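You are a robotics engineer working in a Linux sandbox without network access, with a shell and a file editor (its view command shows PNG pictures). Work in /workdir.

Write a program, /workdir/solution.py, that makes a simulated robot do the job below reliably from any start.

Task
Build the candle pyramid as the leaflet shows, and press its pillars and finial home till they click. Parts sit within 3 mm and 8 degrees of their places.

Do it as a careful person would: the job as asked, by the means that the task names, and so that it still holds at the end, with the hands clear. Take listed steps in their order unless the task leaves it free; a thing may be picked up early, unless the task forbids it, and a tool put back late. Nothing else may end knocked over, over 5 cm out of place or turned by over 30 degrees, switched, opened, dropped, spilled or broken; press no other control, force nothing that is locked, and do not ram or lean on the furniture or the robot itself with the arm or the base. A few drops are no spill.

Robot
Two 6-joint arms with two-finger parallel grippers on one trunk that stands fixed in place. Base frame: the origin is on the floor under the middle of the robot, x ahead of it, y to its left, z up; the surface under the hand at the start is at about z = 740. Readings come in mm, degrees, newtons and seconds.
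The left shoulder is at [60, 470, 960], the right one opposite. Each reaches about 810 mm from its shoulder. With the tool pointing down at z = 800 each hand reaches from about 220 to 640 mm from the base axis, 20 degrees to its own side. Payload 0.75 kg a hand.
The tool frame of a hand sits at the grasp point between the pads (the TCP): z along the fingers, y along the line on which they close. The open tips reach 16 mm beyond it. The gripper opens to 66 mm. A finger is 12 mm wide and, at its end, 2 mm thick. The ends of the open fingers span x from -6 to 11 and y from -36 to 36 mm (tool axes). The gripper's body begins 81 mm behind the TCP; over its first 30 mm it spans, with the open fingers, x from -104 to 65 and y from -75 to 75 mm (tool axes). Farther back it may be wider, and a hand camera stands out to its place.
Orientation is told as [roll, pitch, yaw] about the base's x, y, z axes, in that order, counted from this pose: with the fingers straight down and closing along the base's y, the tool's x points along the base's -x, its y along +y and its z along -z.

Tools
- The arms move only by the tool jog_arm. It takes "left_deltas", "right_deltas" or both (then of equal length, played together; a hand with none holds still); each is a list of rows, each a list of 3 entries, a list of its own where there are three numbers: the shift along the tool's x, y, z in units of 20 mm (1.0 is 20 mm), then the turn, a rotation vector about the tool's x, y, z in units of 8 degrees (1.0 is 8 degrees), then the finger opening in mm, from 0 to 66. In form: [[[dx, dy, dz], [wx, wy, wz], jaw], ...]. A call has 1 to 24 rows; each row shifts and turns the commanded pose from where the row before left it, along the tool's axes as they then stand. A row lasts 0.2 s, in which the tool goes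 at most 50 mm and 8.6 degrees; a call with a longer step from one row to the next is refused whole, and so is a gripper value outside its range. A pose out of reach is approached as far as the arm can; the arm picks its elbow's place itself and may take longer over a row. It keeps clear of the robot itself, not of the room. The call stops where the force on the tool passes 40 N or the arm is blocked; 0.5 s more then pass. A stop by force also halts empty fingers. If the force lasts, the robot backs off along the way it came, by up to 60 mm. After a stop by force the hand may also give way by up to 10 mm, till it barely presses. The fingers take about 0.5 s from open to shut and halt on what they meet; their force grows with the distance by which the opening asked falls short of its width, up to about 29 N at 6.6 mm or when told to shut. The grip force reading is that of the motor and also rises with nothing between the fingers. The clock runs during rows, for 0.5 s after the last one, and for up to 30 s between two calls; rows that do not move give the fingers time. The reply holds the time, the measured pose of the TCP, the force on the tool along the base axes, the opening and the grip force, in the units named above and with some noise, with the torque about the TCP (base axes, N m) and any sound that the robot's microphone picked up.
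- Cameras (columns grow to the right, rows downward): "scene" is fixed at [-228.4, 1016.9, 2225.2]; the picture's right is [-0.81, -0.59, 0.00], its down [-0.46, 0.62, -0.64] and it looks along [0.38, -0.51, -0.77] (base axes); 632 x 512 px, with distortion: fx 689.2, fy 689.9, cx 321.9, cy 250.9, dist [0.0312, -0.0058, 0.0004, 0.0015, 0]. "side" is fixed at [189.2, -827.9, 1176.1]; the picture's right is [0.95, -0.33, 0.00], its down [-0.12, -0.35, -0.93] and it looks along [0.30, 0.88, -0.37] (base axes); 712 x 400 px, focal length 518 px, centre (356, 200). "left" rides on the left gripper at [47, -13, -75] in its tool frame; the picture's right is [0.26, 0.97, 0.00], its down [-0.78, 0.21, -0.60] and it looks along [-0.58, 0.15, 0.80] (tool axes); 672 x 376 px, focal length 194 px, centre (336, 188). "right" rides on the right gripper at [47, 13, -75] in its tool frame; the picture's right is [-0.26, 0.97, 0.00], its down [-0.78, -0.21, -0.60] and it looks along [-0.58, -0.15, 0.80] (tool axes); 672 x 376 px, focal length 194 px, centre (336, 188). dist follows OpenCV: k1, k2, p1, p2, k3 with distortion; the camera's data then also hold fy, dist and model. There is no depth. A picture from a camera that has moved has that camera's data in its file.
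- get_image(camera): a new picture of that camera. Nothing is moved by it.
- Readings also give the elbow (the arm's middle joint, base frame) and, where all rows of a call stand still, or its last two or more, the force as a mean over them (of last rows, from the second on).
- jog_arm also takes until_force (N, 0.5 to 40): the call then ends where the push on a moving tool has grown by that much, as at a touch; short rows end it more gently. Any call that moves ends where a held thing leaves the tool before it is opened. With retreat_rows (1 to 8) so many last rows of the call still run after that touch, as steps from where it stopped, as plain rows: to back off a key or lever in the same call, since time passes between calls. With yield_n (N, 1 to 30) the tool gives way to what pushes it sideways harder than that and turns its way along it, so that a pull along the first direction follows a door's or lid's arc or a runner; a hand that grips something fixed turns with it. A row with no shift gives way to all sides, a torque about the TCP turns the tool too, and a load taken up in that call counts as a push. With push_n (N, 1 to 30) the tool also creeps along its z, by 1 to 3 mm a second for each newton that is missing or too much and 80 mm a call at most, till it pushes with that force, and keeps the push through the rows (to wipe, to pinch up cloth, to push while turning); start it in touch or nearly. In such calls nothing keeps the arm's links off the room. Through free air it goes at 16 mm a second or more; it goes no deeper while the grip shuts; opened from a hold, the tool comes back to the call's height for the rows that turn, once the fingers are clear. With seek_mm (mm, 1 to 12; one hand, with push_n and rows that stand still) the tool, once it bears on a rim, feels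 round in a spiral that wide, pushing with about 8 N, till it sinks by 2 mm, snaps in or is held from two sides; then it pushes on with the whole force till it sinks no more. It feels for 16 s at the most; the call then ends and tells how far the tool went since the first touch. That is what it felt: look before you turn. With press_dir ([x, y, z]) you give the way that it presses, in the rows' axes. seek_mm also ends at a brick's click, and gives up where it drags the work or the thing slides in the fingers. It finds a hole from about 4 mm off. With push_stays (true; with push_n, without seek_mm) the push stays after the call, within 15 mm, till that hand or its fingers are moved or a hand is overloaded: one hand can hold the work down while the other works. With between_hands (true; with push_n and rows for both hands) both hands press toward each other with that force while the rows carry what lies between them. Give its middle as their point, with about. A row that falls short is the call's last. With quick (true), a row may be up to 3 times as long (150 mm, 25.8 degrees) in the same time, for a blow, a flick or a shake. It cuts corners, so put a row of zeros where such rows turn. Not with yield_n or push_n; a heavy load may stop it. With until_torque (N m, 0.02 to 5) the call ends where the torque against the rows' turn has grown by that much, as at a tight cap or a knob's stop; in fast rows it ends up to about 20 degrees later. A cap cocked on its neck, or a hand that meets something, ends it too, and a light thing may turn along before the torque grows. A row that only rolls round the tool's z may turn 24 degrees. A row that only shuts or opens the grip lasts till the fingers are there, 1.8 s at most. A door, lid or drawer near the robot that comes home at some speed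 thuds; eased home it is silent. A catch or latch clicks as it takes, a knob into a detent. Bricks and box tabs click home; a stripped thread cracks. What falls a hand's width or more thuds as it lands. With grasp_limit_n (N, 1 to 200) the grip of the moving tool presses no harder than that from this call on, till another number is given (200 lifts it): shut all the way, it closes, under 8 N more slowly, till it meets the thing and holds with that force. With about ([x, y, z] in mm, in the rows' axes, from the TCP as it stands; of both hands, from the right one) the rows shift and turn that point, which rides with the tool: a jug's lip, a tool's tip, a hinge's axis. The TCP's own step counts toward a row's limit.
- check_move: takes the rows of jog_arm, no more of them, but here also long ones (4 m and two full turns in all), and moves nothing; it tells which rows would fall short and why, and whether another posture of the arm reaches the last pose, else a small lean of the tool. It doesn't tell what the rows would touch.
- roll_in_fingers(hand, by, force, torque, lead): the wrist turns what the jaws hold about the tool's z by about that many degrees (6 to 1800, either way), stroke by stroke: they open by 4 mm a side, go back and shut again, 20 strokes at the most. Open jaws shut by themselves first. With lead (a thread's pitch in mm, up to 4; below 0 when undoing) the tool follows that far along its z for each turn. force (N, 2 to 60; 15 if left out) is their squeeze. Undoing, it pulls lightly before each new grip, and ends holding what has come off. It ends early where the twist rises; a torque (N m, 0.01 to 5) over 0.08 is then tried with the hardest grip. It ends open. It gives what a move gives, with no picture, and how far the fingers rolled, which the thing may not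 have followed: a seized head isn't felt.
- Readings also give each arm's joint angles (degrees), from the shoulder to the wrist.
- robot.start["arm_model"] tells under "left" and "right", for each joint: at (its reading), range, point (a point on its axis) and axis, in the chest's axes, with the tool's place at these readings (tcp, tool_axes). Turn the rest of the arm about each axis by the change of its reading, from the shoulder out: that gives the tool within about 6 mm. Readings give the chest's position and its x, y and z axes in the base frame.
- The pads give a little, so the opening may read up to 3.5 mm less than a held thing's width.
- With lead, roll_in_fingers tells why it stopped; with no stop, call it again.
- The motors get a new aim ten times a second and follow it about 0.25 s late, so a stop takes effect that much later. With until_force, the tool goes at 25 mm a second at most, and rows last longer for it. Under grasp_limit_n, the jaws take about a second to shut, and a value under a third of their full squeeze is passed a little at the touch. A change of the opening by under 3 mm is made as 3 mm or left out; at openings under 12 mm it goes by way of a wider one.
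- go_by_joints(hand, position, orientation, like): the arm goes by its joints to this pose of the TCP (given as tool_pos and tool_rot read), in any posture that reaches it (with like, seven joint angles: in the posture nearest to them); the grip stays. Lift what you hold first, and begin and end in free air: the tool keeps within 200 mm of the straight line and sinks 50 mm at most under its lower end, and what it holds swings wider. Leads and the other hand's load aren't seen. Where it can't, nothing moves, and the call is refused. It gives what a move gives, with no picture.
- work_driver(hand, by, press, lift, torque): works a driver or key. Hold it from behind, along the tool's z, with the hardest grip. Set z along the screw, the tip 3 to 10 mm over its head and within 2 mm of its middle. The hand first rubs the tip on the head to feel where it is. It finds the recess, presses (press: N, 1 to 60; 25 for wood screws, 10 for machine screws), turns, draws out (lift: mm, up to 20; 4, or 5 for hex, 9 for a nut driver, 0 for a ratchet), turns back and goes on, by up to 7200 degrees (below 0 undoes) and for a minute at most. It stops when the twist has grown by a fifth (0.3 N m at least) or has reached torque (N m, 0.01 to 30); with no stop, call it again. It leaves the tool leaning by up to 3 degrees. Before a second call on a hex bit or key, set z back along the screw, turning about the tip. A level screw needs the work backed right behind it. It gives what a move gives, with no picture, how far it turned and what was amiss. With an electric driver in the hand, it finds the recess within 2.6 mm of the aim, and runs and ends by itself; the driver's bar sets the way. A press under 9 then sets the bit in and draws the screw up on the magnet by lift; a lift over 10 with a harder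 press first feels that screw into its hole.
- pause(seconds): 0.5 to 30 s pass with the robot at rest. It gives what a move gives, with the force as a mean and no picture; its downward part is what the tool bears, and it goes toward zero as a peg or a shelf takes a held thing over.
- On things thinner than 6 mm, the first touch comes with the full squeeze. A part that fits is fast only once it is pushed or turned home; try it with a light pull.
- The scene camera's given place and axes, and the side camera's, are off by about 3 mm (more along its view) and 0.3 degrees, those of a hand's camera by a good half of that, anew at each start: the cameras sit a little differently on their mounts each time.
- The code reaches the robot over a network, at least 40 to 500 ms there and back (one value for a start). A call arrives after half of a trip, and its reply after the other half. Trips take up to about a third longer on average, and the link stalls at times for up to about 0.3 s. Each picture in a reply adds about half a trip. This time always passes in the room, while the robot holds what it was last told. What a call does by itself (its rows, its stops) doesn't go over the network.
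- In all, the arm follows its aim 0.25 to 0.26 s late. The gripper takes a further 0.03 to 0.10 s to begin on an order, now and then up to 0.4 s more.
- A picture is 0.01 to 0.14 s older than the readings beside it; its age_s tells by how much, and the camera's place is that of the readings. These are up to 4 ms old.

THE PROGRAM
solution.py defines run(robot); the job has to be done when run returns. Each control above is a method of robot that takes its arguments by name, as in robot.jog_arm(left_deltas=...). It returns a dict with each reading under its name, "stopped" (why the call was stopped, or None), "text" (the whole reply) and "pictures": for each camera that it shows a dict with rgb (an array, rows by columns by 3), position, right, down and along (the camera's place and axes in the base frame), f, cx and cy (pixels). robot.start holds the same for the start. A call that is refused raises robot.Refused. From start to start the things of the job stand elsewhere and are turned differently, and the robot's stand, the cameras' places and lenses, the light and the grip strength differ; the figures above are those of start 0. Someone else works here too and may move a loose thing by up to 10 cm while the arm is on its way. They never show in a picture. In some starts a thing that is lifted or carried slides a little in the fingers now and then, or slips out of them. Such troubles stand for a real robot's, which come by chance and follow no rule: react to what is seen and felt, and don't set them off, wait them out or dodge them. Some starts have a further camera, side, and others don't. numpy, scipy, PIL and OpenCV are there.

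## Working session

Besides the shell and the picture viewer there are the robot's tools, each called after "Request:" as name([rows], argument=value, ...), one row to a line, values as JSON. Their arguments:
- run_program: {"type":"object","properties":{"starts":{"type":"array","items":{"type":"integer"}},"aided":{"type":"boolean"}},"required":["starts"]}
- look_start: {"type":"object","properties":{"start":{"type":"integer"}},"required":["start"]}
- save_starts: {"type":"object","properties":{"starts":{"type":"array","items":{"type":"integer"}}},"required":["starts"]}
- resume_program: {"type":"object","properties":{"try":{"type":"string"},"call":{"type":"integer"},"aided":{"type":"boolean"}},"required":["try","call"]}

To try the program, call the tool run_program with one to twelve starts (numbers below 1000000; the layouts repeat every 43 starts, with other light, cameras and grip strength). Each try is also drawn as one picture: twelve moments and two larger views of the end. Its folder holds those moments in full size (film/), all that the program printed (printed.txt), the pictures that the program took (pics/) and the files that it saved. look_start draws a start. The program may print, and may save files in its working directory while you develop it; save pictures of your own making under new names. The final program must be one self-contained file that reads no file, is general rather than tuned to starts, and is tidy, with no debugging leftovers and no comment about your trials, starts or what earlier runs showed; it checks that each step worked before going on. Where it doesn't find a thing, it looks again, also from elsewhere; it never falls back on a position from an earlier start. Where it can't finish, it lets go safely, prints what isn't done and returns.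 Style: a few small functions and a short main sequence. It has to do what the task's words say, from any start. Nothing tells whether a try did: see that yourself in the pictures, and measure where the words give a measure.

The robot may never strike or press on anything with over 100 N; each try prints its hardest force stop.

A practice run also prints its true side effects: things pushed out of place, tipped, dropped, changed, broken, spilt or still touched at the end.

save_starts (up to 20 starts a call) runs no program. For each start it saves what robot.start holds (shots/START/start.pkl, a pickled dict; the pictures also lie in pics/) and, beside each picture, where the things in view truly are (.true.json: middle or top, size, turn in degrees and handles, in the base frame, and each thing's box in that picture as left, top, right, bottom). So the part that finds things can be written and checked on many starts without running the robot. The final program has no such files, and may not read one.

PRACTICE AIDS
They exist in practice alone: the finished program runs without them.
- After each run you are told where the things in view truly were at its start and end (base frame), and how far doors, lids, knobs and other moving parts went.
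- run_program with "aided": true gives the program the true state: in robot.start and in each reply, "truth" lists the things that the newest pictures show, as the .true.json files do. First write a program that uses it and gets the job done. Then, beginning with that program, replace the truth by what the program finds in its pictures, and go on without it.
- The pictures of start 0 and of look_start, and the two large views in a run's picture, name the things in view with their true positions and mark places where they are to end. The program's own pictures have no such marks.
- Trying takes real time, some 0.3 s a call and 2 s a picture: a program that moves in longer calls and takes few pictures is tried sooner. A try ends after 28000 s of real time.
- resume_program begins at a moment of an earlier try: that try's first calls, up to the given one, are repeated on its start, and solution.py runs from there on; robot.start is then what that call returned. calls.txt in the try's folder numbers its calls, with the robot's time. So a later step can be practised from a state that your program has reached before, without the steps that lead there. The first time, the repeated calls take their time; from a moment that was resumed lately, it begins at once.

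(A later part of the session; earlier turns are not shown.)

```bash
cd /workdir; cat /tmp/lg; W=150 /tmp/lg 019 414 0 2000 "INSPECT\|SITS spindle\|TROUBLE" | cut -c1-600; grep -n "INSPECT" runs/019_start414/out.txt; grep -n "INSPECT" runs/019_start417/out.txt;  W=150 /tmp/lg 019 417 0 2000 "SITS spindle\|TROUBLE"
```

```text
#!/bin/bash
# lg run start from to [extra filter]
awk -v a=$3 -v b=$4 '{n=substr($1,2)+0; if(n>=a&&n<=b) print}' /workdir/runs/$1_start$2/out.txt | grep -v "None stops so far: [0-9]*$${5:+\\|$5}" | sed 's/^\[\([0-9]*\) [0-9]* [0-9]*\]/\1/;s/  */ /g;s/\[ /[/g;s/ \]/]/g;s/\(0\.[0-9][0-9]\)[0-9]*/\1/g' | cut -c1-${W:-170}
25 right board [0.54, 0.56, 0.62, 0.56, 0.59, 0.52]
25 left board [0.63, 0.54, 0.55, 0.58, 0.54, 0.49]
25 found base [552. -27. 757.] [0. -0.01 1.]
25 stand 0.68 [0.16 -0.34 -0.24 -1.59 1.92 0.16]
25 stand 0.7 [0.16 -0.75 -0.22 -3.24 2.11 0.38]
25 stand 0.71 [0.09 -0.28 -0.61 -3.01 1.48 0.17]
25 stand 0.71 [-0.06 -0.29 -1.23 -2.81 0.14 0.02]
25 stand 0.76 [-0.15 -0.09 -1.15 -2.59 0.38 -0.24]
25 stand 0.0 [-9.64 18.02 -5.06 18.61 -5.46 -5.88]
25 found turntable [361. -282. 760.] [0. 0.01 1.]
25 found hub [410. 182. 763.] [-0.01 -0. 1.]
25 twin vane 0.55 0.45 -1.36
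25 found vane [680. 356. 750.] [-0.03 -0.94 0.35]
25 found fir [385. -392. 776.] [-0.01 0.02 1.]
25 found toadstool [600. -466. 771.] [0. -0. 1.]
25 found snowman [513. -356. 774.] [0. 0.01 1.]
25 twin finial 0.48 0.39 -0.37
25 found finial [558. 114. 748.] [1. 0.03 -0.07]
25 STEP the base
27 near base (747, 0.56) [10.74 13.17 -32.25 -0.11 -0.32 -0.3]
29 near base (835, 0.57) [6.46 6.79 -12.11 0.39 -0.24 -0.35]
30 close [-3.1 0.32 -0.04 0.03 -0.42 -0.13]
31 close [-0.16 0.43 -0.88 -0.05 -0.12 0.14]
32 width 21.6 21.4
32 slide right [-134.67 27.21 0.01 0. 0. -34.57] [60. 49. 74. -29. 44. 69.]
33 slid [7.8 -6.39 -0.44 -0.23 0.03 -1.12] [5. 3.4 -4.7]
36 left (821, 0.56) True
36 STEP making room for the pyramid
39 near finial (87, 0.32) [16.2 10.46 -28.97 0.17 0.68 -3.73]
39 twin finial 0.54 0.21 -1.39
39 moved? finial 87.0 0.33 -> 0.34 [0.1 -0.02 -0.51 -0.4 0.71 -0.15]
41 near finial (101, 0.28) [6.43 2.78 -8.29 -0.5 -0.87 -0.34]
41 moved? finial 104.0 0.29 -> 0.38 YES [-0.33 0.12 -1.86 0.44 2.6 0.19]
42 close [0.07 -2.96 5.9 0.14 -0.46 -0.26]
43 close [-0.13 -3.36 5.7 0.32 -0.52 -0.44]
44 close [-0.57 -3.44 5.72 0.35 -0.38 -0.28]
45 width 14.3 15.6
47 moved? finial 89.0 0.42 -> 0.42 [-0.16 -0.03 0.34 0.31 -1.44 0.14]
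47 held (86, 0.41) [4. 0.2 -0.26 -0.19 4.71 0.89] 14.3 None
47 carry 1 [23. 59. 77. -62. 92. 136.]
50 moved? finial 95.0 0.33 -> 0.35 [-0.74 -0.18 1.02 -1.31 -4.02 -1.04]
50 held (86, 0.33) [-0.1 -0.01 -0.25 -0.31 -0.07 -1.08] 14.3 None
55 left (77, 0.49) True
55 STEP turntable 1
55 PLAN turntable right 0.78 [-0. 0. 35.] [-0.4 0.09 -0.91] [19. 23. 122. 35. 42. -121.]
57 near turntable (474, 0.66) [-5.13 12.69 -30.15 0.21 0.81 0.53]
59 near turntable (516, 0.63) [-3.54 7.05 -14.28 0.03 0.24 -0.13]
60 close [0.04 -0.83 0.79 0.12 -0.23 0.1]
61 width 14.6 15.2
63 held (527, 0.47) [-1.05 -0.25 -0.26 0.4 -0.59 -0.89] 14.6 None
63 carry 0 [51. 42. 79. 8. 35. -16.]
65 held (522, 0.48) [-0.01 -0.04 0.03 0.06 0.01 -0.12] 14.6 (374, 0.53)
66 at [0. 0. 8.] [-0.82 -0.96 -1.04 -0.3 0.1 0.43] [-2.7 -4.9 1.1]
67 held (518, 0.49) [0.01 -0.01 0.04 0. 0.02 -0.06] 14.6 (414, 0.41)
67 moved? base 417.0 0.42 -> 0.43 [0.07 0.39 0. 0. -0. 0.08]
68 at [0. 0. 4.] [0.32 0.13 -0.46 -0.15 -0.01 0.14] [0.5 1. 1.8]
69 held (520, 0.50) [-0. -0.01 0.04 0.01 0.01 -0.07] 14.6 (434, 0.48)
70 at [0. 0. -4.] [-0.05 0.03 -0.6 -0.08 -0. -0.09] [0.2 1.1 2.3]
71 at [0. 0. -8.5] [-0.21 0.09 0.31 -0.03 0.07 -0.05] [0.1 0.1 1.3]
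72 at [0. 0. -15.5] [0.65 0.8 2.2 0.23 -0.08 -0.27] [-0.3 -1.6 4.4]
75 left (473, 0.64) True
75 SITS turntable [0.25 -0.06 -0.25 0.22]
75 STEP fir 1
75 PLAN fir right 0.79 [0. 0. 34.] [0.08 0.4 -0.91] [-1. 17. 131. 43. 36. -115.]
77 near fir (71, 0.66) [5.55 15.79 -32.1 -1.27 -0.2 0.1]
79 near fir (82, 0.66) [2.3 7.12 -14.68 0.09 0.07 -0.02]
80 close [-0.54 -0.24 0.53 -0.09 -0.1 0.05]
81 width 18.5 18.2
83 held (84, 0.54) [-0.81 0.04 0.03 -0.16 -2.57 0.11] 18.5 None
83 carry 0 [49. 41. 76. 4. 41. -13.]
85 held (84, 0.58) [-0.08 0.04 -0.01 -0.18 -0.17 -0.01] 18.5 (457, 0.68)
86 at [0. 0. 8.] [-1.52 -1.22 -1.24 -0.31 0.51 -0.13] [0.3 -1.9 1.2]
87 held (84, 0.62) [-0.01 0.02 -0. -0.08 0.07 -0.03] 18.5 (470, 0.66)
88 at [0. 0. 4.] [0.4 0.58 -0.11 0.09 0.15 -0.2] [0.7 0.9 2.]
89 held (84, 0.63) [-0.01 0.02 -0. -0.09 0.06 -0.04] 18.5 (474, 0.67)
90 at [0. 0. 3.6] [1.14 0.92 0.14 0.06 -0.06 -0.22] [4.1 5.5 -2.8]
91 at [0. 0. 3.2] [0.75 0.32 -0.05 0.03 0.06 -0.18] [4.8 5.1 -2.1]
92 at [0. 0. 3.2] [0.7 0.29 -0.45 0.11 -0.21 0.14] [4.7 5.3 -1.8]
93 at [0. 0. -4.] [0.4 -0.85 0.14 0.03 0.05 -0.2] [0.8 -0.7 2.1]
94 at [0. 0. -11.5] [0.74 0.4 0.84 0.2 -0.06 -0.12] [1.1 -0.2 2.3]
97 left (67, 0.68) True
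97 SITS fir [-0.05 0.08 -0.63 1.66]
97 STEP toadstool 1
97 PLAN toadstool right 0.81 [0. -0. 34.] [0.07 0.46 -0.88] [-9. 49. 71. 31. 63. -104.]
99 near toadstool (81, 0.62) [3.48 16.73 -31.2 0.01 0.25 0.3]
101 near toadstool (91, 0.56) [0.51 7.28 -16.95 0.37 0.88 -0.38]
102 close [-0.36 -0.42 -0.65 0.03 -0.09 0.15]
103 width 23.5 24
105 held (83, 0.54) [-0.18 -0.12 -0.02 0.35 -0.4 -0.22] 23.5 None
105 carry 0 [57. 44. 73. -16. 36. 35.]
107 held (82, 0.48) [-0.1 0.03 0.03 -0.09 -0.28 0.04] 23.5 (353, 0.58)
108 at [0. 0. 8.] [-1.17 -0.53 -1.24 -0.04 0.11 -0.02] [0.6 -0.3 1.7]
109 held (82, 0.49) [0.06 0.01 0.01 -0.04 0.14 -0.02] 23.5 (402, 0.54)
110 at [0. 0. 4.] [-1.12 -1.8 -3.09 -0.54 0.35 0.18] [-1.4 -0.9 2.2]
111 held (83, 0.48) [0.08 0.03 0.04 -0.06 0.13 0.16] 23.5 (430, 0.51)
112 at [0. 0. 3.6] [0.59 -0.12 -0.73 -0.14 0.04 -0.2] [2.6 5. -1.7]
113 at [0. 0. -4.] [0.22 0.44 -0.12 -0.12 0.16 -0.27] [-0.2 0.2 1.6]
114 at [0. 0. -11.5] [0.75 1.83 1.28 0.11 -0.06 -0.24] [-0.1 0.6 4.2]
117 left (76, 0.63) True
117 SITS toadstool [-0.15 -0.11 -0.38 1.33]
117 STEP snowman 1
117 PLAN snowman right 0.89 [0. 0. 20.] [0.29 -0.18 -0.94] [21. 32. 104. -29. 35. 76.]
119 near snowman (106, 0.59) [8.18 -7.01 -34.16 0.25 -0.15 0.02]
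121 near snowman (122, 0.52) [6.66 -2.92 -13.02 0.37 -0.54 -0.79]
122 close [1.49 -1.44 0.36 0.02 0.26 -0.07]
123 close [0.06 -0.49 -0.4 0.27 0.29 -0.17]
124 width 20.2 22
126 moved? snowman 114.0 0.39 -> 0.46 [-0.24 -0.04 0.54 0.05 -0.69 -0.]
126 held (119, 0.39) [0.41 -0.04 0.21 0.45 1.33 -0.21] 20.2 None
126 carry 0 [51. 39. 84. 12. 38. -23.]
128 moved? snowman 112.0 0.33 -> 0.4 [-0.23 -0.1 0.07 0.29 -1.14 0.33]
128 held (117, 0.32) [-0.05 -0.02 -0.05 0.21 -0.23 -0.1] 20.2 (303, 0.57)
129 at [0. 0. 8.] [0.52 -0.11 -0.6 -0.02 0.12 0.15] [-0.2 -0.2 1.3]
130 moved? snowman 112.0 0.3 -> 0.36 [-0.21 -0.04 0.55 0.03 -0.56 -0.14]
130 held (113, 0.30) [0.03 -0.02 0.02 0.02 -0.03 0.08] 20.2 (271, 0.53)
131 at [0. 0. 4.] [0.73 0.76 0.18 0.28 -0.17 0.21] [1.1 0.4 1.2]
132 moved? snowman 111.0 0.3 -> 0.42 YES [-0.61 0.4 1.11 -1. -0.95 0.1]
132 held (111, 0.41) [-0.19 -0.04 0.98 -0.98 -0.97 0.08] 20.2 (269, 0.53)
133 at [0. 0. 3.6] [1.29 1.01 0.88 -0.07 -0.07 -0.01] [-3.3 -2.4 0.6]
134 at [0. 0. 3.2] [0.11 1.43 1.61 0.1 0.06 0.06] [4.2 5.8 -1.4]
135 at [0. 0. 3.2] [2.11 -0.79 0.37 -0.07 -0.28 -0.29] [3.6 4.6 -1.7]
136 at [0. 0. 3.2] [-0.14 -0.36 -0.79 -0.07 -0.07 0.08] [1.3 2.4 -1.7]
137 at [0. 0. -4.] [-0.24 1.06 1.24 0.28 -0.03 0.12] [0.5 1.3 2.8]
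138 at [0. 0. -11.5] [-0.72 1.08 1.11 0.13 -0.08 -0.23] [-1.1 -0.6 3.8]
141 left (88, 0.50) True
141 SITS snowman [-0.13 -0.04 -0.3 0.5]
141 STEP candle 1
141 PLAN candle right 0.37 [0. 0. 52.] [0.2 0.43 -0.88] [17. 39. 87. 32. 40. -70.]
143 near candle (63, 0.50) [5.22 16.38 -31.67 0.01 0.19 0.36]
145 near candle (73, 0.62) [2.15 6.46 -14.41 0.18 0.06 -0.04]
146 close [0.15 -0.56 0.67 -0.12 -0.21 -0.03]
147 width 12.3 13.8
149 held (75, 0.61) [-0.54 -0.25 0.2 0.55 -1.24 -0.35] 12.3 None
149 carry 0 [49. 53. 57. 0. 43. -1.]
151 moved? candle 73.0 0.42 -> 0.44 [-0.56 -0.26 1.83 0.14 -0.19 -0.35]
151 held (73, 0.41) [-0.23 0. 0.13 -0.02 -0.48 -0.01] 12.3 (311, 0.47)
152 at [0. 0. 8.] [0.62 -0.25 -0.27 0.11 -0.21 0.01] [0.6 1.5 1.3]
153 held (73, 0.45) [0.02 0.01 0.07 -0.02 0.1 0.01] 12.3 (276, 0.40)
154 at [0. 0. 4.] [-0.34 -0.59 -0.85 -0.09 0.23 -0.17] [-1.6 -0.5 0.6]
155 held (73, 0.43) [-0.01 0.01 0.07 -0.03 0.02 0.02] 12.3 (275, 0.45)
156 at [0. 0. 3.6] [0.31 -0.93 -0.73 -0.29 0.02 0.19] [2. 2. -1.2]
157 at [0. 0. 3.2] [-0.36 1.2 0.51 0.1 0.02 0.12] [4.6 5.8 -2.2]
158 at [0. 0. 3.2] [0.43 0.56 0.82 0.17 -0.05 -0.09] [5.4 5.8 -1.2]
159 at [0. 0. -4.] [1.31 0.59 1.83 0.22 -0.46 0.25] [-1.9 -1.8 2.6]
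160 at [0. 0. -8.5] [2.02 1.59 0.96 0.31 -0.2 -0.12] [-6. -7.6 0.9]
161 at [0. 0. -16.5] [1.45 1.46 1.67 0.2 -0.48 0.12] [0.8 0.5 5.8]
164 left (59, 0.57) True
164 SITS candle [-0.09 -0. -0.98 0.72]
164 STEP candle 2
164 PLAN candle right 0.45 [-0. 0. 52.] [0.21 0.42 -0.88] [10. 36. 92. 34. 40. -77.]
166 near candle (60, 0.36) [8.84 16.69 -30.7 0.52 0.11 0.32]
166 moved? candle 60.0 0.37 -> 0.4 [0.62 -0.08 0.15 0.14 -0.43 0.23]
168 near candle (70, 0.35) [4.2 7.63 -14.56 0.2 0.08 0.16]
168 moved? candle 69.0 0.35 -> 0.4 [0.54 0.07 0.06 0.66 -0.48 0.02]
169 close [-0.75 -0.87 0.1 -0.12 -0.25 -0.12]
170 width 12.6 13.8
172 moved? candle 73.0 0.42 -> 0.42 [-0.33 -0.18 0.71 0.07 -0.25 -0.3]
172 held (74, 0.41) [-0.3 -0.23 0.1 0.51 -0.75 -0.36] 12.6 None
172 carry 1 [55. 51. 60. 11. 43. -23.]
174 moved? candle 72.0 0.37 -> 0.4 [-2.07 -0.28 0.14 0.46 -2.8 0.26]
174 held (73, 0.36) [-0.11 0.07 0.05 -0.17 -0.36 0.09] 12.6 (466, 0.51)
175 at [0. 0. 8.] [0.9 0.29 -0.73 -0.01 0.25 0.09] [-3. -5.5 0.6]
176 held (72, 0.48) [-0.16 0.01 0.08 -0.02 -0.44 0.02] 12.6 (482, 0.43)
177 at [0. 0. 4.] [0.8 1.47 1.22 0.2 -0.07 0.14] [-1.7 -3.4 0.4]
178 held (72, 0.48) [-0.02 -0. 0.04 0.02 -0.09 0.02] 12.6 (482, 0.42)
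179 at [0. 0. 3.6] [0.12 -0.51 -2.98 -0.07 -0.08 0.09] [0.9 0.2 -0.2]
180 at [0. 0. -4.] [0.81 0.43 0.21 0.12 -0.14 -0.03] [-0.6 -0.5 2.2]
181 at [0. 0. -8.5] [0.61 0.45 1.61 0.13 -0.14 -0.03] [0.3 1.8 2.9]
182 at [0. 0. -16.5] [0.96 1.13 2.91 0.25 -0.09 -0.1] [-0.3 -0.5 3.4]
185 left (58, 0.52) True
185 SITS candle [-0.06 0.02 0.28 0.31]
185 STEP candle 3
185 PLAN candle right 0.5 [-0. 0. 52.] [0.27 0.07 -0.96] [11. 33. 94. 1. 37. -4.]
187 near candle (50, 0.59) [9.65 3.36 -35.59 0.05 0.12 -0.35]
189 near candle (59, 0.49) [4.45 0.69 -15.43 0.04 0.36 0.22]
190 close [-0.49 -0.19 -0.25 -0.27 0.27 -0.28]
191 width 12.3 13.8
193 held (60, 0.52) [-0.49 -0.06 0.06 0.17 -1.21 0.03] 12.3 None
193 carry 0 [47. 36. 87. -0. 42. -2.]
195 held (61, 0.52) [-0.06 -0.02 0.08 0.04 -0.08 -0.07] 12.3 (569, 0.44)
196 at [0. 0. 8.] [-0.02 -0.53 -0.47 -0.04 -0.13 0.09] [0.4 0.7 1.2]
197 held (60, 0.54) [0.02 0.01 0.05 -0.02 0.09 0.02] 12.3 (585, 0.47)
198 at [0. 0. 4.] [-1.18 -0.19 -2.07 0.01 0.22 -0.28] [-2.1 -1.5 0.1]
199 held (62, 0.49) [0.37 0.08 0.05 -0.23 0.99 0.02] 12.3 (585, 0.47)
200 at [0. 0. 3.6] [-0.05 0.69 1.64 -0.17 0.23 -0.03] [4.8 4.5 -2.1]
201 at [0. 0. 3.2] [0.17 1.19 1.99 -0.07 -0.11 0.2] [3.6 3.9 -1.]
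202 at [0. 0. 3.2] [-0.67 0.52 -0.12 0.12 0.1 -0.02] [0.3 0.8 1.6]
203 at [0. 0. -4.] [-0.12 -0.53 -1.77 -0.1 0.16 -0.06] [0. 0.1 1.7]
204 at [0. 0. -8.5] [0.05 -0.24 -0.91 -0.1 0.02 -0.1] [0.3 0.8 1.3]
205 at [0. 0. -16.5] [0.63 0.2 2.45 0.04 -0.12 -0.22] [-2.6 -2.3 9.4]
208 left (48, 0.60) True
208 SITS candle [0.04 -0.07 -0.54 0.43]
208 STEP candle 4
208 PLAN candle right 0.51 [-0. 0. 52.] [0.27 0.03 -0.96] [5. 32. 96. -0. 36. -1.]
210 near candle (50, 0.63) [9.31 0.26 -32.89 -0.03 -0.15 -0.25]
212 near candle (59, 0.53) [4.12 1.35 -16.25 0.21 0.07 0.19]
213 close [-0.44 -0.01 0.13 -0.23 -0.07 -0.14]
214 width 12.3 13.8
216 held (61, 0.55) [-0.51 -0.15 0.04 0.39 -1.27 -0.05] 12.3 None
216 carry 0 [57. 34. 89. 1. 41. -4.]
218 held (61, 0.59) [-0.01 0.06 0.12 -0.17 -0.01 -0.01] 12.3 (638, 0.62)
219 at [0. 0. 8.] [0.27 -0.12 -0.87 0.19 -0.02 0.16] [-1. -3.5 0.6]
220 held (61, 0.57) [0.02 -0. 0.12 -0.01 0.1 -0.05] 12.3 (670, 0.62)
221 at [0. 0. 4.] [-0.14 -0.45 -0.74 0.05 0.17 0.22] [1.1 0.2 2.5]
222 held (61, 0.56) [-0.04 0.02 0.12 -0.07 -0.05 -0.02] 12.3 (680, 0.62)
223 at [0. 0. 3.6] [1.21 1.14 1.4 0.05 -0.08 -0.16] [0.1 -2.1 0.1]
224 at [0. 0. 3.2] [-1.11 0.97 0.93 0.13 0.21 0.42] [2.3 4.5 -1.8]
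225 at [0. 0. 3.2] [0.85 -0.19 -0.82 -0.08 -0.12 -0.1] [0.7 -1.2 1.9]
226 at [0. 0. 3.2] [-0.21 -0.81 -0.62 -0.12 0.01 -0.17] [3.4 4.7 -2.5]
227 at [0. 0. -4.] [-1.41 -1.49 -2.18 -0.31 0.45 0.2] [-1.6 -1. 1.4]
228 at [0. 0. -8.5] [-1.13 -1.29 -1.1 -0.22 0.4 0.19] [0.4 -0.7 1.5]
229 at [0. 0. -16.5] [-0.16 -0.35 2.45 0.02 0.02 0.11] [-0.8 -2.1 7.]
232 left (48, 0.60) True
232 SITS candle [-0.13 0.13 -0.61 1.08]
232 STEP pillar 1
232 PLAN pillar right 0.19 [0. 0. 103.] [0.43 0.19 -0.88] [21. 42. 69. 2. 40. -4.]
234 near pillar (218, 0.61) [15.39 8.37 -31.2 0.28 -0.19 0.05]
236 near pillar (249, 0.52) [5.19 2.3 -14.03 -0.08 0.26 -0.15]
237 close [-0.51 0.09 -1.14 0.11 -0.22 0.09]
238 width 13.7 15.2
240 held (239, 0.44) [0.07 -0.19 -0.05 0.27 0.09 -0.04] 13.7 None
240 carry 0 [46. 36. 79. 1. 36. -2.]
242 held (224, 0.45) [0.05 -0.01 -0.02 0. 0.05 -0.01] 13.7 (296, 0.53)
243 at [0. 0. 8.] [-0.62 0.06 -0.63 -0.07 0.13 0.08] [0.5 0.5 1.7]
244 held (224, 0.47) [0. 0.01 0.01 -0.01 -0.01 0.02] 13.7 (299, 0.52)
245 at [0. 0. 4.] [0.36 -0.21 -0.66 -0.01 0.08 0.02] [0.3 1. 1.4]
246 held (224, 0.44) [0.01 -0.02 0.01 0.02 -0. -0.01] 13.7 (300, 0.49)
247 at [0. 0. 3.6] [0.86 0.28 0.27 0.06 -0.15 -0.07] [3.5 4.3 -1.7]
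248 at [0. 0. 3.2] [-0.65 -1.17 -0.61 -0.09 0.11 -0.02] [1.4 2.1 0.5]
249 at [0. 0. 3.2] [0.3 -0.1 0.58 -0.01 0.04 -0.01] [-3.6 -3.8 0.3]
250 at [0. 0. -4.] [-0.49 -0.41 -0.82 -0.02 0.16 -0.09] [-0.2 -1.2 1.7]
251 at [0. 0. -8.5] [-0.13 -0.65 -1.13 -0.21 0.09 0.21] [0.1 0.7 2.2]
252 at [0. 0. -15.5] [1.03 1.02 3.74 0.41 -0.27 -0.33] [-0.8 -2.4 7.1]
255 left (209, 0.58) True
255 SITS pillar [0.03 0.05 1.36 0.42]
255 STEP the click of pillar 1
255 PRESS pillar right 0.59 [0.24 0.1 -0.97] [46. 42. 59. -1. 63. -0.]
257 near pillar (156, 0.42) [5.19 5.13 -32.83 -0.11 -0.26 0.46]
259 near pillar (177, 0.45) [3.09 3.07 -16.23 -0.05 -0.24 0.53]
260 close [-0.29 0.29 -0.35 0.03 -0.22 -0.07]
261 width 6.7
262 >> None heard: snap
262 push 8 bend [-0. 1.03 0.71 -0.01 0.68 -0.] force [-1.4 -2.5 13.5] moved [-1.82 -1.77 -1.31 -0.37 0.34 -0.29] dq [0.04 -0.17 0.47 -0.11 0.2 0.37] 6
266 SITS pillar [0.29 0.2 -1.54 0.51]
266 STEP pillar 2
266 PLAN pillar right 0.22 [0. -0. 103.] [0.45 0.12 -0.88] [13. 37. 78. 2. 36. -4.]
268 near pillar (210, 0.60) [17.06 5.07 -30.59 0.21 0.11 -0.06]
270 near pillar (237, 0.58) [8.95 2.82 -14.15 0.01 -0.18 0.07]
271 close [-1.49 0.06 -1.45 0.01 -0.27 -0.03]
272 width 13.4 15.2
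274 held (234, 0.45) [-0.34 0.06 0.17 0.02 -0.51 0.24] 13.4 None
274 carry 0 [57. 35. 82. 10. 37. -21.]
276 held (223, 0.45) [-0.08 -0.06 0.01 -0.03 -0.09 -0.24] 13.4 (356, 0.59)
277 at [0. 0. 8.] [2. -0.29 0.33 0.14 -0.25 0.08] [-1.8 -1. 0.3]
278 held (219, 0.43) [0.06 0.02 -0.04 -0.13 0.12 -0.19] 13.4 (367, 0.52)
279 at [0. 0. 4.] [0.75 0.89 0.46 0.1 -0.26 -0.06] [-0.3 -0.6 2.4]
280 held (220, 0.44) [-0.04 -0.03 0. -0.07 -0.03 -0.23] 13.4 (363, 0.55)
281 at [0. 0. -4.] [0.71 0.04 0.53 -0.05 -0.18 0.1] [-0.1 1.1 1.6]
282 at [0. 0. -8.5] [0.62 -0.14 0.82 -0.05 -0.19 0.09] [0.1 0.4 1.7]
283 at [0. 0. -15.5] [1.14 1.69 4.42 0.32 -0.33 0.07] [-0.4 -0.2 4.2]
< truncated lines 264-1099 >
...0.1]
387 held (139, 0.48) [-0.16 0.04 -0.05 -0.24 -0.07 -0.28] 6.5 (46, 0.70)
388 at [0. 0. 3.6] [0.87 0.5 0.85 0.21 -0.03 0.16] [-2.7 -3.9 -1.7]
389 at [0. 0. 3.2] [-0.3 -0.61 -0.68 -0.18 0.11 0.12] [-1.3 -1.6 0.2]
390 at [0. 0. -4.] [0.55 0.63 0.62 -0.1 0.04 0.09] [-0.3 1.5 1.2]
391 at [0. 0. -8.5] [1.06 0.79 2.53 0.03 -0.14 0.02] [4. 5.9 -0.8]
392 at [0. 0. -22.] [1.92 2.02 2.53 0.49 -0.36 0.07] [-0.7 -0.4 5.8]
395 left (134, 0.49) True
395 STEP hub 1
395 PLAN hub left 0.82 [-0. -0. 11.] [0.2 0.42 -0.88] [-49. 29. 118. 47. 42. -121.]
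398 near hub (299, 0.67) [12.78 12.32 -31.71 0.57 0.07 0.12]
400 near hub (344, 0.63) [6.05 4.96 -14.59 0.49 0.21 0.15]
401 close [-0.06 0.06 0.14 -0.08 -0.08 -0.15]
402 width 52.4 54.2
404 held (352, 0.65) [-0.06 0.28 -0.35 0.38 0.17 0.16] 52.4 None
404 carry 0 [-50. 21. 92. 5. 40. -8.]
406 held (354, 0.62) [0.38 0.1 0.04 -0.09 -0.01 0.77] 52.1 (62, 0.52)
407 at [0. 0. 8.] [-0.67 1.82 -0.21 0.15 0.42 0.13] [-1.4 -0.4 1.8]
408 held (355, 0.65) [0.15 0.04 0.01 -0.02 0.09 0.33] 52.1 (39, 0.31)
408 moved? spindle 45.0 0.32 -> 0.39 [2. 2.48 -0.21 1.2 -1.26 -1.07]
409 at [0. 0. 4.] [-1.45 0.48 -1.97 0.14 0.17 0.24] [0.4 0. 2.2]
410 held (357, 0.65) [0.06 0.03 -0.01 0.03 0.03 0.18] 52.1 (14, 0.46)
411 at [0. 0. 3.6] [-0.71 -0.68 -1.38 -0.01 -0.04 -0.06] [-1.9 2.2 0.2]
412 at [0. 0. 3.2] [-0.28 0.48 -0.21 0.14 0.23 -0.1] [0.7 -0.2 -1.9]
413 at [0. 0. -4.] [-0.44 0.91 -2.35 0.53 0.27 0.13] [-0.4 -0.7 0.7]
414 at [0. 0. -8.5] [-0.5 0.42 -0.81 -0.01 0.22 -0.04] [-0.2 -1.2 0.7]
415 at [0. 0. -18.5] [1.25 0.07 4.51 -0.09 -0.25 -0.01] [0.4 1.3 6.]
418 left (311, 0.72) True
418 SITS hub [-0.06 -0.2 1.46 0.69]
418 STEP vane 1
418 PASS 250 inf None
418 PLAN vane left 1.65 [6. -0. 12.5] [0.24 0. -0.97] [5. 48. 70. -14. 65. 102.]
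420 near vane (135, 0.60) [0.02 -11.61 -32.86 -0.01 0.43 0.08]
422 near vane (152, 0.61) [0.35 -3.37 -14.24 -0.15 -0.1 0.11]
423 close [0.67 0.88 -0.78 -0.08 -0.05 0.]
424 width 3.8 5
426 held (60, 0.59) [-0.4 0.15 -0.43 -0.5 -0.66 0.15] 3.8 None
426 carry 1 [-48. 34. 65. -2. 70. 4.]
428 held (60, 0.59) [-0.18 0.08 -0.03 -0.07 -0.36 -0.06] 3.8 (351, 0.69)
429 at [0. 0. 8.] [-0.18 1.93 0.25 -0.06 -0.02 0.15] [0.5 -1.5 0.7]
430 held (60, 0.51) [-0.05 -0.08 -0.05 0.07 -0.06 0.09] 3.8 (369, 0.68)
431 at [0. 0. 4.] [0.34 1.14 0.06 -0.04 0.16 0.14] [-2.3 2.2 0.1]
432 held (62, 0.52) [-0.03 -0.04 -0.08 0.05 -0.03 0.04] 3.8 (386, 0.68)
433 at [0. 0. 3.6] [0.38 0.74 -1.29 0.23 0.03 0.06] [-3.7 4.2 -1.]
434 at [0. 0. 3.2] [-0.16 0.36 -1. 0.03 0.13 0.12] [3.2 -3.9 -1.3]
435 at [0. 0. -4.] [0.52 0.41 -1.99 0.38 0.16 -0.04] [-0.1 0.4 1.3]
436 at [0. 0. -8.5] [0.62 -0.63 1.48 0.08 0.05 0.24] [5.6 -4.1 1.4]
437 at [0. 0. -17.5] [0.11 -1.4 2.36 -0.14 0. 0.23] [0.9 -1.2 2.7]
440 left (132, 0.52) True
440 SITS vane [-0.06 0.03 0.51 1.12]
440 STEP vane 2
440 PASS 250 inf None
440 PLAN vane left 2.04 [6. -0. 12.5] [0.03 0. -1.] [-1. 19. 125. 0. 37. 88.]
442 near vane (143, 0.61) [0.23 -2.9 -35.87 -0.51 0.19 0.35]
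444 near vane (163, 0.60) [0.18 -1.02 -15.77 -0.21 0.31 0.04]
445 close [-0.83 0.06 1.16 -0.02 -0.02 -0.19]
446 width 3.8 5
448 held (64, 0.56) [-0.13 -0.14 -0.24 -0.14 -0.32 0.27] 3.8 None
448 carry 2 [-47. 38. 56. 2. 89. -115.]
450 held (63, 0.51) [-0.1 0.02 -0.14 -0.19 -0.26 0.06] 3.8 (252, 0.73)
451 at [0. 0. 8.] [-1.02 -1.17 -1.7 -0.07 0.34 0.14] [-0.3 0.4 0.7]
452 held (61, 0.44) [-0. -0. 0.03 -0.03 -0.02 0.02] 3.8 (285, 0.72)
453 at [0. 0. 4.] [0.27 -0.59 0.39 -0.1 0.02 -0.18] [5.9 -5.7 0.7]
454 held (64, 0.43) [0.01 -0. 0.03 0.06 -0.06 -0.02] 3.8 (283, 0.73)
455 at [0. 0. 3.6] [-0.42 -0.27 -0.43 -0.14 0.02 0.15] [2.9 -1.9 0.7]
456 at [0. 0. -4.] [0.15 -0.37 -0.37 0.08 0.04 0.16] [0.3 0. 1.9]
457 at [0. 0. -8.5] [0.14 0.17 0.12 0.18 0. 0.05] [5.6 -6.7 0.7]
458 at [0. 0. -17.5] [0.34 -0.28 1.94 0.05 -0.05 0.05] [2.2 -2. 4.1]
461 left (137, 0.46) True
461 SITS vane [-0.24 0.07 0.54 2.05]
461 STEP vane 3
461 PASS 250 inf None
461 PLAN vane left 2.12 [6. -0. 12.5] [0.03 0. -1.] [-1. 32. 101. 0. 49. 89.]
463 near vane (148, 0.60) [-0.9 0.19 -34.01 -0.34 -0.33 0.23]
465 near vane (162, 0.64) [-0.32 0.15 -15.48 -0.33 -0.3 0.24]
466 close [0.04 0.03 0.14 0.15 -0.03 -0.03]
467 width 3.8 5
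469 held (68, 0.59) [-0.24 -0.08 -0.43 -0.52 -0.56 0.37] 3.8 None
469 carry 3 [-50. 37. 57. -2. 89. 124.]
471 moved? vane 66.0 0.4 -> 0.43 [0.52 0.03 2.8 -0.07 0.69 -0.1]
471 held (65, 0.40) [0.06 -0.03 0.15 0.08 0.28 0.01] 3.8 (220, 0.63)
472 at [0. 0. 8.] [-0.85 0.06 -0.36 0.26 0.05 -0.06] [6.1 -6.4 0.1]
473 moved? vane 66.0 0.38 -> 0.46 [0.1 -0.7 1.03 2.57 1.86 -0.35]
473 held (65, 0.38) [0.32 0.02 0.69 -0.03 0.95 -0.02] 3.8 (254, 0.64)
474 at [0. 0. 4.] [0.45 -0.96 -1.12 -0.1 -0.33 -0.13] [-4.5 5.8 -1.2]
475 held (64, 0.45) [0.12 0.02 0.34 -0.01 0.39 -0.02] 3.8 (284, 0.60)
476 at [0. 0. 3.6] [-0.68 -0.22 -0.57 -0.12 0.09 -0.03] [-2.5 3.4 -1.4]
477 at [0. 0. 3.2] [0.84 0.63 0.17 0.01 -0.2 -0.03] [-2.6 3.2 -0.5]
478 at [0. 0. 3.2] [-1.02 -0.85 -0.2 -0.23 0.19 0.09] [-0.5 1.4 0.5]
479 at [0. 0. 3.2] [0.19 0.12 -0.36 -0. -0.09 -0.03] [-4. 4.6 -1.2]
480 at [0. -0. -4.] [-0.23 0.5 -2.67 0.09 -0.08 0.07] [0.9 -0.8 1.8]
481 at [0. -0. -8.5] [-0.78 0.95 -2.7 0.18 0.04 0.06] [1.2 -1.9 1.2]
482 at [0. -0. -17.5] [-0.42 -1.13 2.44 -0.3 -0.11 0.11] [-0.8 -1.2 11.1]
485 left (148, 0.45) True
485 SITS vane [-0.02 0.06 0.49 1.12]
485 STEP vane 4
485 PASS 250 inf None
485 PLAN vane left 2.66 [10. -0. 12.5] [0.1 0. -0.99] [1. 39. 87. -5. 55. 94.]
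487 near vane (138, 0.54) [-1.37 -5.33 -35.82 -0.12 0.2 -0.4]
489 near vane (168, 0.60) [0.73 -1.98 -14.89 -0.09 0.05 -0.08]
490 close [0.29 0.38 -0.69 -0.18 -0.04 -0.12]
491 width 3.8 5
493 held (78, 0.60) [-0.31 0.02 -0.44 -0.59 -0.59 0.33] 3.8 None
493 carry 1 [-47. 42. 50. 5. 87. -53.]
495 held (78, 0.56) [-0.04 0.04 -0.02 -0.05 -0.03 -0.03] 3.8 (210, 0.72)
496 at [0. 0. 8.] [-0.12 0.51 0.51 0.02 -0.07 0.04] [6.4 -7.2 0.7]
497 held (78, 0.52) [-0.07 0.01 -0.04 0.02 -0.09 -0.02] 3.8 (228, 0.71)
498 at [0. 0. 4.] [-1.23 -0.23 -2.11 -0.09 0.25 0.05] [-1.7 2.8 0.6]
499 held (77, 0.45) [-0.02 -0. 0.01 -0.01 0.01 0.01] 3.8 (247, 0.66)
500 at [0. 0. 3.6] [-0.47 0.7 -0.4 0.15 0.22 -0.15] [-4.5 5.4 -1.8]
501 at [0. 0. 3.2] [0.72 -0.13 1.32 0.09 -0.29 -0.06] [5. -5.7 0.7]
502 at [0. 0. -4.] [0.06 -0.07 -0.23 -0.12 -0.12 -0.08] [6.1 -6.3 0.6]
503 at [0. 0. -8.5] [-0.42 -0.29 -2.09 -0.14 0.08 0.12] [-1.1 1.5 0.5]
504 at [0. 0. -17.5] [0.32 -0.47 2.4 -0.13 -0.03 0.12] [1. 0. 7.8]
507 moved? vane 131.0 0.35 -> 0.4 [-1.22 1.72 -1.18 1.27 -0.23 -0.07]
507 left (144, 0.34) True
507 SITS vane [0.12 0.19 0.43 0.34]
507 STEP vane 5
507 PASS 250 inf None
507 PLAN vane left 2.53 [10. -0. 12.5] [0.1 0. -0.99] [1. 25. 113. -6. 43. 95.]
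509 near vane (145, 0.42) [-1.24 -3.65 -34.35 -0.24 -0.09 0.3]
511 near vane (168, 0.50) [0.2 -1.55 -14.9 -0.2 -0.07 0.17]
512 close [-1.21 -0.11 -0.83 -0.1 -0.06 -0.13]
513 width 3.8 5
515 held (76, 0.54) [0.21 0.07 0.22 -0.34 0.45 0.1] 3.8 None
515 carry 0 [-49. 41. 51. -6. 88. 69.]
517 held (76, 0.45) [-0.01 0.08 -0.03 -0.09 -0.17 -0.07] 3.8 (204, 0.54)
518 at [0. 0. 8.] [0.08 0.04 1.44 -0.32 -0.08 -0.18] [4.9 -7.6 1.8]
519 held (76, 0.47) [0.01 -0.01 0.01 0.08 -0.1 -0.02] 3.8 (231, 0.55)
519 moved? hub 1045.0 0.41 -> 0.41 [-0.26 -0. 0.05 0.03 0.87 -0.2]
520 at [0. 0. 4.] [-0.18 -0.57 -0.77 -0.03 0.01 -0.16] [0.9 -1.2 1.7]
521 held (75, 0.49) [-0. 0.02 0.01 -0.05 -0.08 0.01] 3.8 (235, 0.52)
522 at [0. -0. -4.] [-0.39 -0.88 1.03 -0.01 0.04 -0.15] [5.7 -5.6 1.8]
523 at [0. -0. -8.5] [0.04 -1.11 3.33 -0.15 -0. -0.14] [5.3 -6.3 1.1]
524 at [0. -0. -17.5] [0.28 -0.5 3.4 -0.02 -0.18 0.08] [5.5 -5.4 0.4]
527 left (142, 0.45) True
527 SITS vane [0.01 0.34 0.55 1.94]
527 STEP vane 6
527 PASS 250 inf None
527 PLAN vane left 9.22 [9.5 0.8 13.8] [-0. 0.45 -0.89] [-1. 41. 86. 8. 28. -8.]
527 rotor 30 1.8428168867005148
529 near vane (131, 0.47) [-3.15 -5.15 -35.58 0.11 -0.31 -0.25]
531 near vane (155, 0.44) [-0.6 -2.38 -14.21 -0.08 -0.47 -0.06]
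532 close [0.74 0.65 -0.76 -0.06 -0.09 -0.2]
537 moved? base 1491.0 0.42 -> 0.42 [-0.1 0.02 -0. -0. -0. 0.07]
537 moved? hub 1102.0 0.37 -> 0.38 [0. -0.09 -0.14 -0.13 0.02 -0.01]
537 STEP vane 6
537 PASS 250 inf None
537 PLAN vane left 4.49 [10. -0. 12.5] [-0.03 0. -1.] [-2. 59. 47. 4. 76. 86.]
539 near vane (158, 0.48) [2.33 -2.35 -30.38 -0.49 -0.15 -0.42]
541 near vane (169, 0.55) [-0.81 1.05 -15.05 -0.06 0.2 -0.23]
542 close [0.77 0.87 -1.06 -0.09 -0.11 -0.04]
543 width 3.8 5
545 held (84, 0.54) [-0.01 -0.2 0.03 -0.09 0.06 0.37] 3.8 None
545 carry 0 [-49. 32. 67. -1. 82. 158.]
547 doubted ('vane', 282, 0.17)
547 moved? vane 70.0 0.37 -> 0.41 [0.13 -0.06 0.19 -0.33 -0.95 -1.04]
547 held (83, 0.37) [-0.04 0.13 -0.11 -0.01 -0.16 -0.2] 3.8 (134, 0.62)
547 moved? base 1385.0 0.4 -> 0.43 [0. 0.02 0.01 0. 0. 0.25]
547 moved? hub 987.0 0.38 -> 0.41 [0.03 0.02 0.01 -6.29 0.87 -179.61]
547 moved? hub 1025.0 0.38 -> 0.42 [-0.24 0.22 0.21 0.76 0.82 0.24]
548 at [0. 0. 8.] [1.12 -1.25 3.15 -0.23 -0.01 -0.04] [4.7 -4.1 0.2]
549 held (84, 0.47) [0.02 0.06 0. -0.01 -0.01 -0.09] 3.8 (140, 0.63)
550 at [0. 0. 4.] [-0.35 -1.92 -0.47 -0.23 0.16 -0.21] [0.3 -0.4 2.]
551 held (83, 0.42) [-0.01 0.05 -0.04 0. -0.06 -0.07] 3.8 (158, 0.65)
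552 at [0. 0. 3.6] [-0.12 -0.53 -1.32 -0. 0.27 0.05] [0.3 -1.4 -1.1]
553 at [-0. 0. -4.] [1.07 -1.27 4.78 -0.41 -0.53 0.05] [5. -5.4 1.7]
553 BLOCKED vane (0, 0) 0.8
554 moved? vane 68.0 0.39 -> 0.34 [2.26 -0.25 0.17 0.27 2.14 -0.47]
554 held (76, 0.39) [-0.15 -0.06 0.12 0.47 -0.27 -0.35] 3.8 (133, 0.64)
554 FELT vane [-1.49 0.68 0.82] [-1.41 -0.47 0.33] [-1.36 -0.46 0.09] [0.31 0.1 -0.95]
555 at [0. 0. 8.] [0.3 -1.1 2.9 -0.28 -0.38 -0.02] [0.1 0.1 -1.7]
556 held (82, 0.45) [0.09 0.06 0.06 -0.26 0.1 0.12] 3.8 (144, 0.66)
557 at [0. 0. 4.] [-1.58 -0.81 -0.88 0.02 0.14 -0.1] [0.6 -0.1 1.3]
558 moved? vane 72.0 0.38 -> 0.41 [0.18 0.1 1.24 -0.4 -2.1 -0.51]
558 held (83, 0.37) [0.03 0.02 0. -0.15 0.04 0.08] 3.8 (163, 0.62)
559 at [0. 0. 3.6] [0.82 -0.69 1.34 0.21 0.05 0.14] [-2.8 3.1 -1.8]
560 at [0. 0. 3.2] [-0.05 -0.42 0.24 0.03 -0.08 0.14] [4.6 -5.1 0.5]
561 at [-0. 0. -4.] [-0.94 -0.54 -0.16 -0.1 0.11 0.05] [0.7 -0.3 1.5]
562 at [-0. 0. -8.5] [-0.12 -0.22 0.79 -0.15 0.02 0.05] [0.3 0.6 2.3]
563 at [-0. 0. -17.5] [0.26 -0.38 2.51 -0.06 -0.03 -0.15] [0.5 0.8 4.7]
566 left (144, 0.44) True
566 SITS vane [-0.32 -0.19 0.26 2.4]
566 STEP finial 1
566 stand up 6.44 ('left', array([0., 0., 31.]), array([-0.81, 0. , -0.59]))
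569 near finial (65, 0.68) [9.58 18.13 -28.94 -0.43 0.15 -0.05]
569 twin finial 0.72 0.36 -1.14
571 near finial (73, 0.61) [3.65 7.62 -12.73 -0.11 0.36 -0.04]
572 close [0.57 2.37 1.12 -0.19 0.13 0.17]
573 close [-0.61 0.44 -0.12 -0.33 -0.08 0.25]
574 width 14.3 15.6
576 held (49, 0.45) [0.19 0.4 0. -0.69 0.07 -1.33] 14.3 None
576 carry 1 [6. 53. 77. -50. 82. -43.]
578 moved? finial 45.0 0.35 -> 0.51 YES [1.74 -0.34 3.09 0.32 4.16 0.53]
578 held (45, 0.50) [0.83 -0.15 1.79 -0.13 4.23 1.25] 14.2 None
583 left (61, 0.55) True
583 STEP finial 1
583 PLAN finial left 0.87 [-0. 0. 31.] [-0. -0.21 -0.98] [-12. 32. 99. -3. 38. 6.]
585 doubted ('base', 34, 0.11)
585 near finial (70, 0.49) [5.55 -2.03 -33.36 0.84 0.1 -0.16]
585 twin finial 0.64 0.39 -0.61
587 near finial (80, 0.46) [-1.36 1.22 -16.77 -0.15 0.45 -0.02]
588 close [1.15 0.44 0.99 0.15 0.19 -0.22]
589 width 14.3 15.6
591 moved? finial 71.0 0.3 -> 0.31 [-0.06 0.09 -0.02 -0.08 -0.65 0.07]
591 held (71, 0.29) [0.4 0.17 -0.03 -0.58 1.04 0.18] 14.3 None
591 carry 0 [-47. 30. 67. -4. 73. 12.]
593 held (71, 0.44) [0.01 0.05 0.01 -0.16 0.02 0.17] 14.3 (122, 0.47)
594 at [0. 0. 8.] [0.96 0.22 3.66 -0.11 -0.07 -0.15] [0.1 -0.9 1.9]
595 moved? finial 71.0 0.38 -> 0.41 [-0.08 0.08 0.56 -0.2 -0.46 -0.18]
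595 held (71, 0.38) [0.04 0.02 0. -0.06 0.06 0.04] 14.3 (123, 0.41)
596 at [0. 0. 4.] [-0.56 0.86 -0.29 0.25 0.18 -0.13] [4.7 -5.5 0.5]
597 moved? finial 68.0 0.35 -> 0.31 [-3.46 -0.09 1.36 0.23 -4.37 0.48]
597 held (71, 0.35) [0.08 -0.01 0.02 0.03 0.18 0.05] 14.3 (124, 0.36)
598 at [0. 0. 3.6] [-0.28 0.23 -0.29 -0.07 0.02 -0.15] [4.6 -4. 0.9]
599 at [0. 0. -4.] [1.17 -1.55 4.62 -0.58 -0.31 -0.05] [0.8 0.5 8.5]
599 BLOCKED finial (0, 0) 0.6
600 moved? finial 73.0 0.35 -> 0.36 [-0.15 -0.21 0.4 0.25 -0. -0.4]
600 held (72, 0.34) [0.78 -0.18 0.59 0.28 0.37 -0.04] 14.3 (125, 0.43)
600 moved? hub 974.0 0.42 -> 0.42 [0.03 -0.16 -0.2 -0.1 -0.02 -0.02]
600 FELT finial [0.1 -1.92 0.66] [0.28 -0.12 -0.01] [0.28 -0.12 0.] [0.08 -0.52 -0.85]
601 at [0. 0. 8.] [-0.36 0.01 0.03 0.25 0.07 0.02] [0.6 -1.6 -2.2]
602 held (73, 0.42) [0.14 0.01 -0.03 -0.01 0.27 -0.01] 14.3 (126, 0.35)
603 at [0. 0. 4.] [-0.48 -0.76 -0.46 0.25 0.35 -0.14] [4. -6.4 0.8]
604 moved? finial 67.0 0.38 -> 0.37 [-3.27 -0.52 -1.03 0.99 -4.61 0.43]
604 held (73, 0.38) [-0.02 -0. -0.03 0.01 -0.02 0.02] 14.3 (124, 0.34)
605 at [0. 0. 3.6] [0.46 -0.02 -1.54 0.09 0.04 0.19] [5. -4.4 0.9]
606 at [0. 0. -4.] [1.22 -0.52 4.35 -0.31 -0.46 0.23] [2.9 -2.2 7.]
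606 BLOCKED finial (0, 0) 0.4
607 moved? finial 74.0 0.39 -> 0.41 [0.01 0.05 -0.13 -0.19 0.39 -0.42]
607 held (74, 0.39) [0.11 -0.02 0.14 0.04 0.17 0.01] 14.3 (127, 0.41)
607 FELT finial [0.73 -1.11 0.37] [0.63 0.15 0.27] [0.65 0.02 0.03] [0.09 -0.53 -0.84]
608 at [0. 0. 8.] [0.02 -0.26 0.35 -0.21 -0.09 0.22] [-3.2 4.3 -1.5]
609 held (73, 0.42) [-0.02 0.04 -0.08 -0.06 0.08 -0.05] 14.3 (132, 0.39)
609 moved? hub 970.0 0.41 -> 0.41 [-0.09 0.05 0.23 -0.35 0.01 0.09]
609 across 4.4 (91, array([335., -29., 1065.]))
611 ACROSS finial (36, 0.48) [1.89 -0.33 -1.14] [-0.33 -0.86 0.04]
612 at [0. 0. 4.] [-1.33 0.59 -0.26 0.1 0.42 -0.01] [0.1 -0.6 1.5]
613 moved? finial 73.0 0.42 -> 0.41 [0.29 -0. 0.26 0.05 0.95 0.12]
613 held (73, 0.41) [0.37 0.1 0.34 -0.06 2.1 -0.08] 14.3 (124, 0.39)
614 at [0. 0. 3.6] [-1.11 -0.29 -0.05 -0.1 0.04 -0.08] [4.3 -4.3 0.3]
615 at [0. 0. 3.2] [-0.84 -0.44 2.05 -0.27 -0.08 -0.08] [-2.5 3.1 -0.6]
616 at [0. 0. 3.2] [0.08 -0.03 1.12 -0. -0.14 -0.13] [-2.6 3.2 -0.3]
617 at [0. 0. -4.] [0.09 0.74 -0.31 0.2 -0.13 0.3] [-0.6 -0.4 0.8]
618 >> None heard: snap
618 at [0. 0. -11.5] [1.01 -0.67 2.6 -0.3 -0.47 0.4] [1. -1.5 9.8]
621 left (66, 0.49) True
621 SITS finial [0.04 -0.01 0.11 0.39]
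633 INSPECT [('turntable', array([0.65, 0.59, 0.66, 0.72, 0.65])), ('hub', array([0.41, 0.65, 0.63, 0.62, 0.52])), ('vane', array([0.59, 0.68, 0.68, 0
633 SITS turntable [0.07 0.69 -0.74 0.65]
633 SITS hub [1.45 -0.43 1.05 1.74]
633 SITS vane [0.61 0.32 -0.04 2.87]
633 SITS vane [0.17 0.26 0.92 2.05]
633 SITS vane [0.31 0.26 0.63 2.41]
633 SITS vane [0.79 0.14 -0.31 1.62]
633 SITS vane [0.58 -0.1 0.22 1.77]
633 SITS vane [0.67 -0.02 -0.35 2.52]
633 SITS fir [-0.04 -0.26 0.3 1.05]
633 SITS toadstool [0.08 0.32 -0.32 0.74]
633 SITS snowman [0.25 -0.21 0.37 0.52]
633 SITS finial [0.02 -0.13 0.6 0.54]
633 SITS candle [0.21 0.29 -1.08 0.54]
633 SITS candle [-0. -0.26 -1.38 0.64]
633 SITS candle [0.22 0.34 -0.74 0.36]
633 SITS candle [0.2 0.57 -1.28 0.23]
633 SITS pillar [-0.22 0.52 -0.18 0.88]
633 SITS pillar [0.55 -0.01 0.06 0.27]
633 SITS yoke [0.25 -0.47 -0.28 0.2]
```

```bash
cd /workdir; grep -h "SITS spindle" runs/01[6-9]*/out.txt | awk '{$1=$2=$3="";print}' | head -80
```

```text
   SITS spindle [-0.15 -0.02 0.49 0.23]
   SITS spindle [-0.38 0.88 0.29 0.41]
   SITS spindle [-0.23 -0.21 0.33 0.04]
   SITS spindle [0.23 0.23 0.74 0.33]
   SITS spindle [-0.02 0.1 0.51 0.07]
   SITS spindle [ 0.86 -0.45 0.88 0.6 ]
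   SITS spindle [-0.01 -0.34 0.85 0.21]
   SITS spindle [ 0.29 -0.65 0.16 0.46]
   SITS spindle [-0.08 -0.47 0.54 0.24]
   SITS spindle [0.21 0.41 0.75 0.25]
   SITS spindle [0.52 1.22 0.2 0.59]
   SITS spindle [ 0.01 -0.36 0.67 0.24]
   SITS spindle [0.76 0.14 0.68 0.42]
   SITS spindle [ 0.33 -0.86 1.04 0.41]
   SITS spindle [-0.12 0.42 0.35 0.3 ]
   SITS spindle [-0.94 0.2 0.25 0.31]
   SITS spindle [-0.14 0.11 0.73 0.15]
   SITS spindle [-1.75 -1.75 0.7 1.24]
   SITS spindle [-0.05 0.66 0.9 0.42]
   SITS spindle [0.25 0.62 0.99 0.4 ]
   SITS spindle [-0.34 -0.13 0.51 0.23]
   SITS spindle [-0.29 0.43 0.58 0.43]
   SITS spindle [0.17 0.07 0.3 0.21]
   SITS spindle [-0.21 0.19 0.52 0.21]
   SITS spindle [-2.26 1.46 0.28 1.71]
   SITS spindle [ 0.25 -0.17 1.03 0.17]
   SITS spindle [ 1.57 -2.3 0.44 1.45]
   SITS spindle [-0.13 -0.27 0.59 0.16]
   SITS spindle [-1.27 -0.12 1.26 0.96]
   SITS spindle [-0.19 0.03 0.59 0.23]
   SITS spindle [0.03 0.29 0.66 0.32]
   SITS spindle [-1.99 -0.81 0.94 1.06]
```

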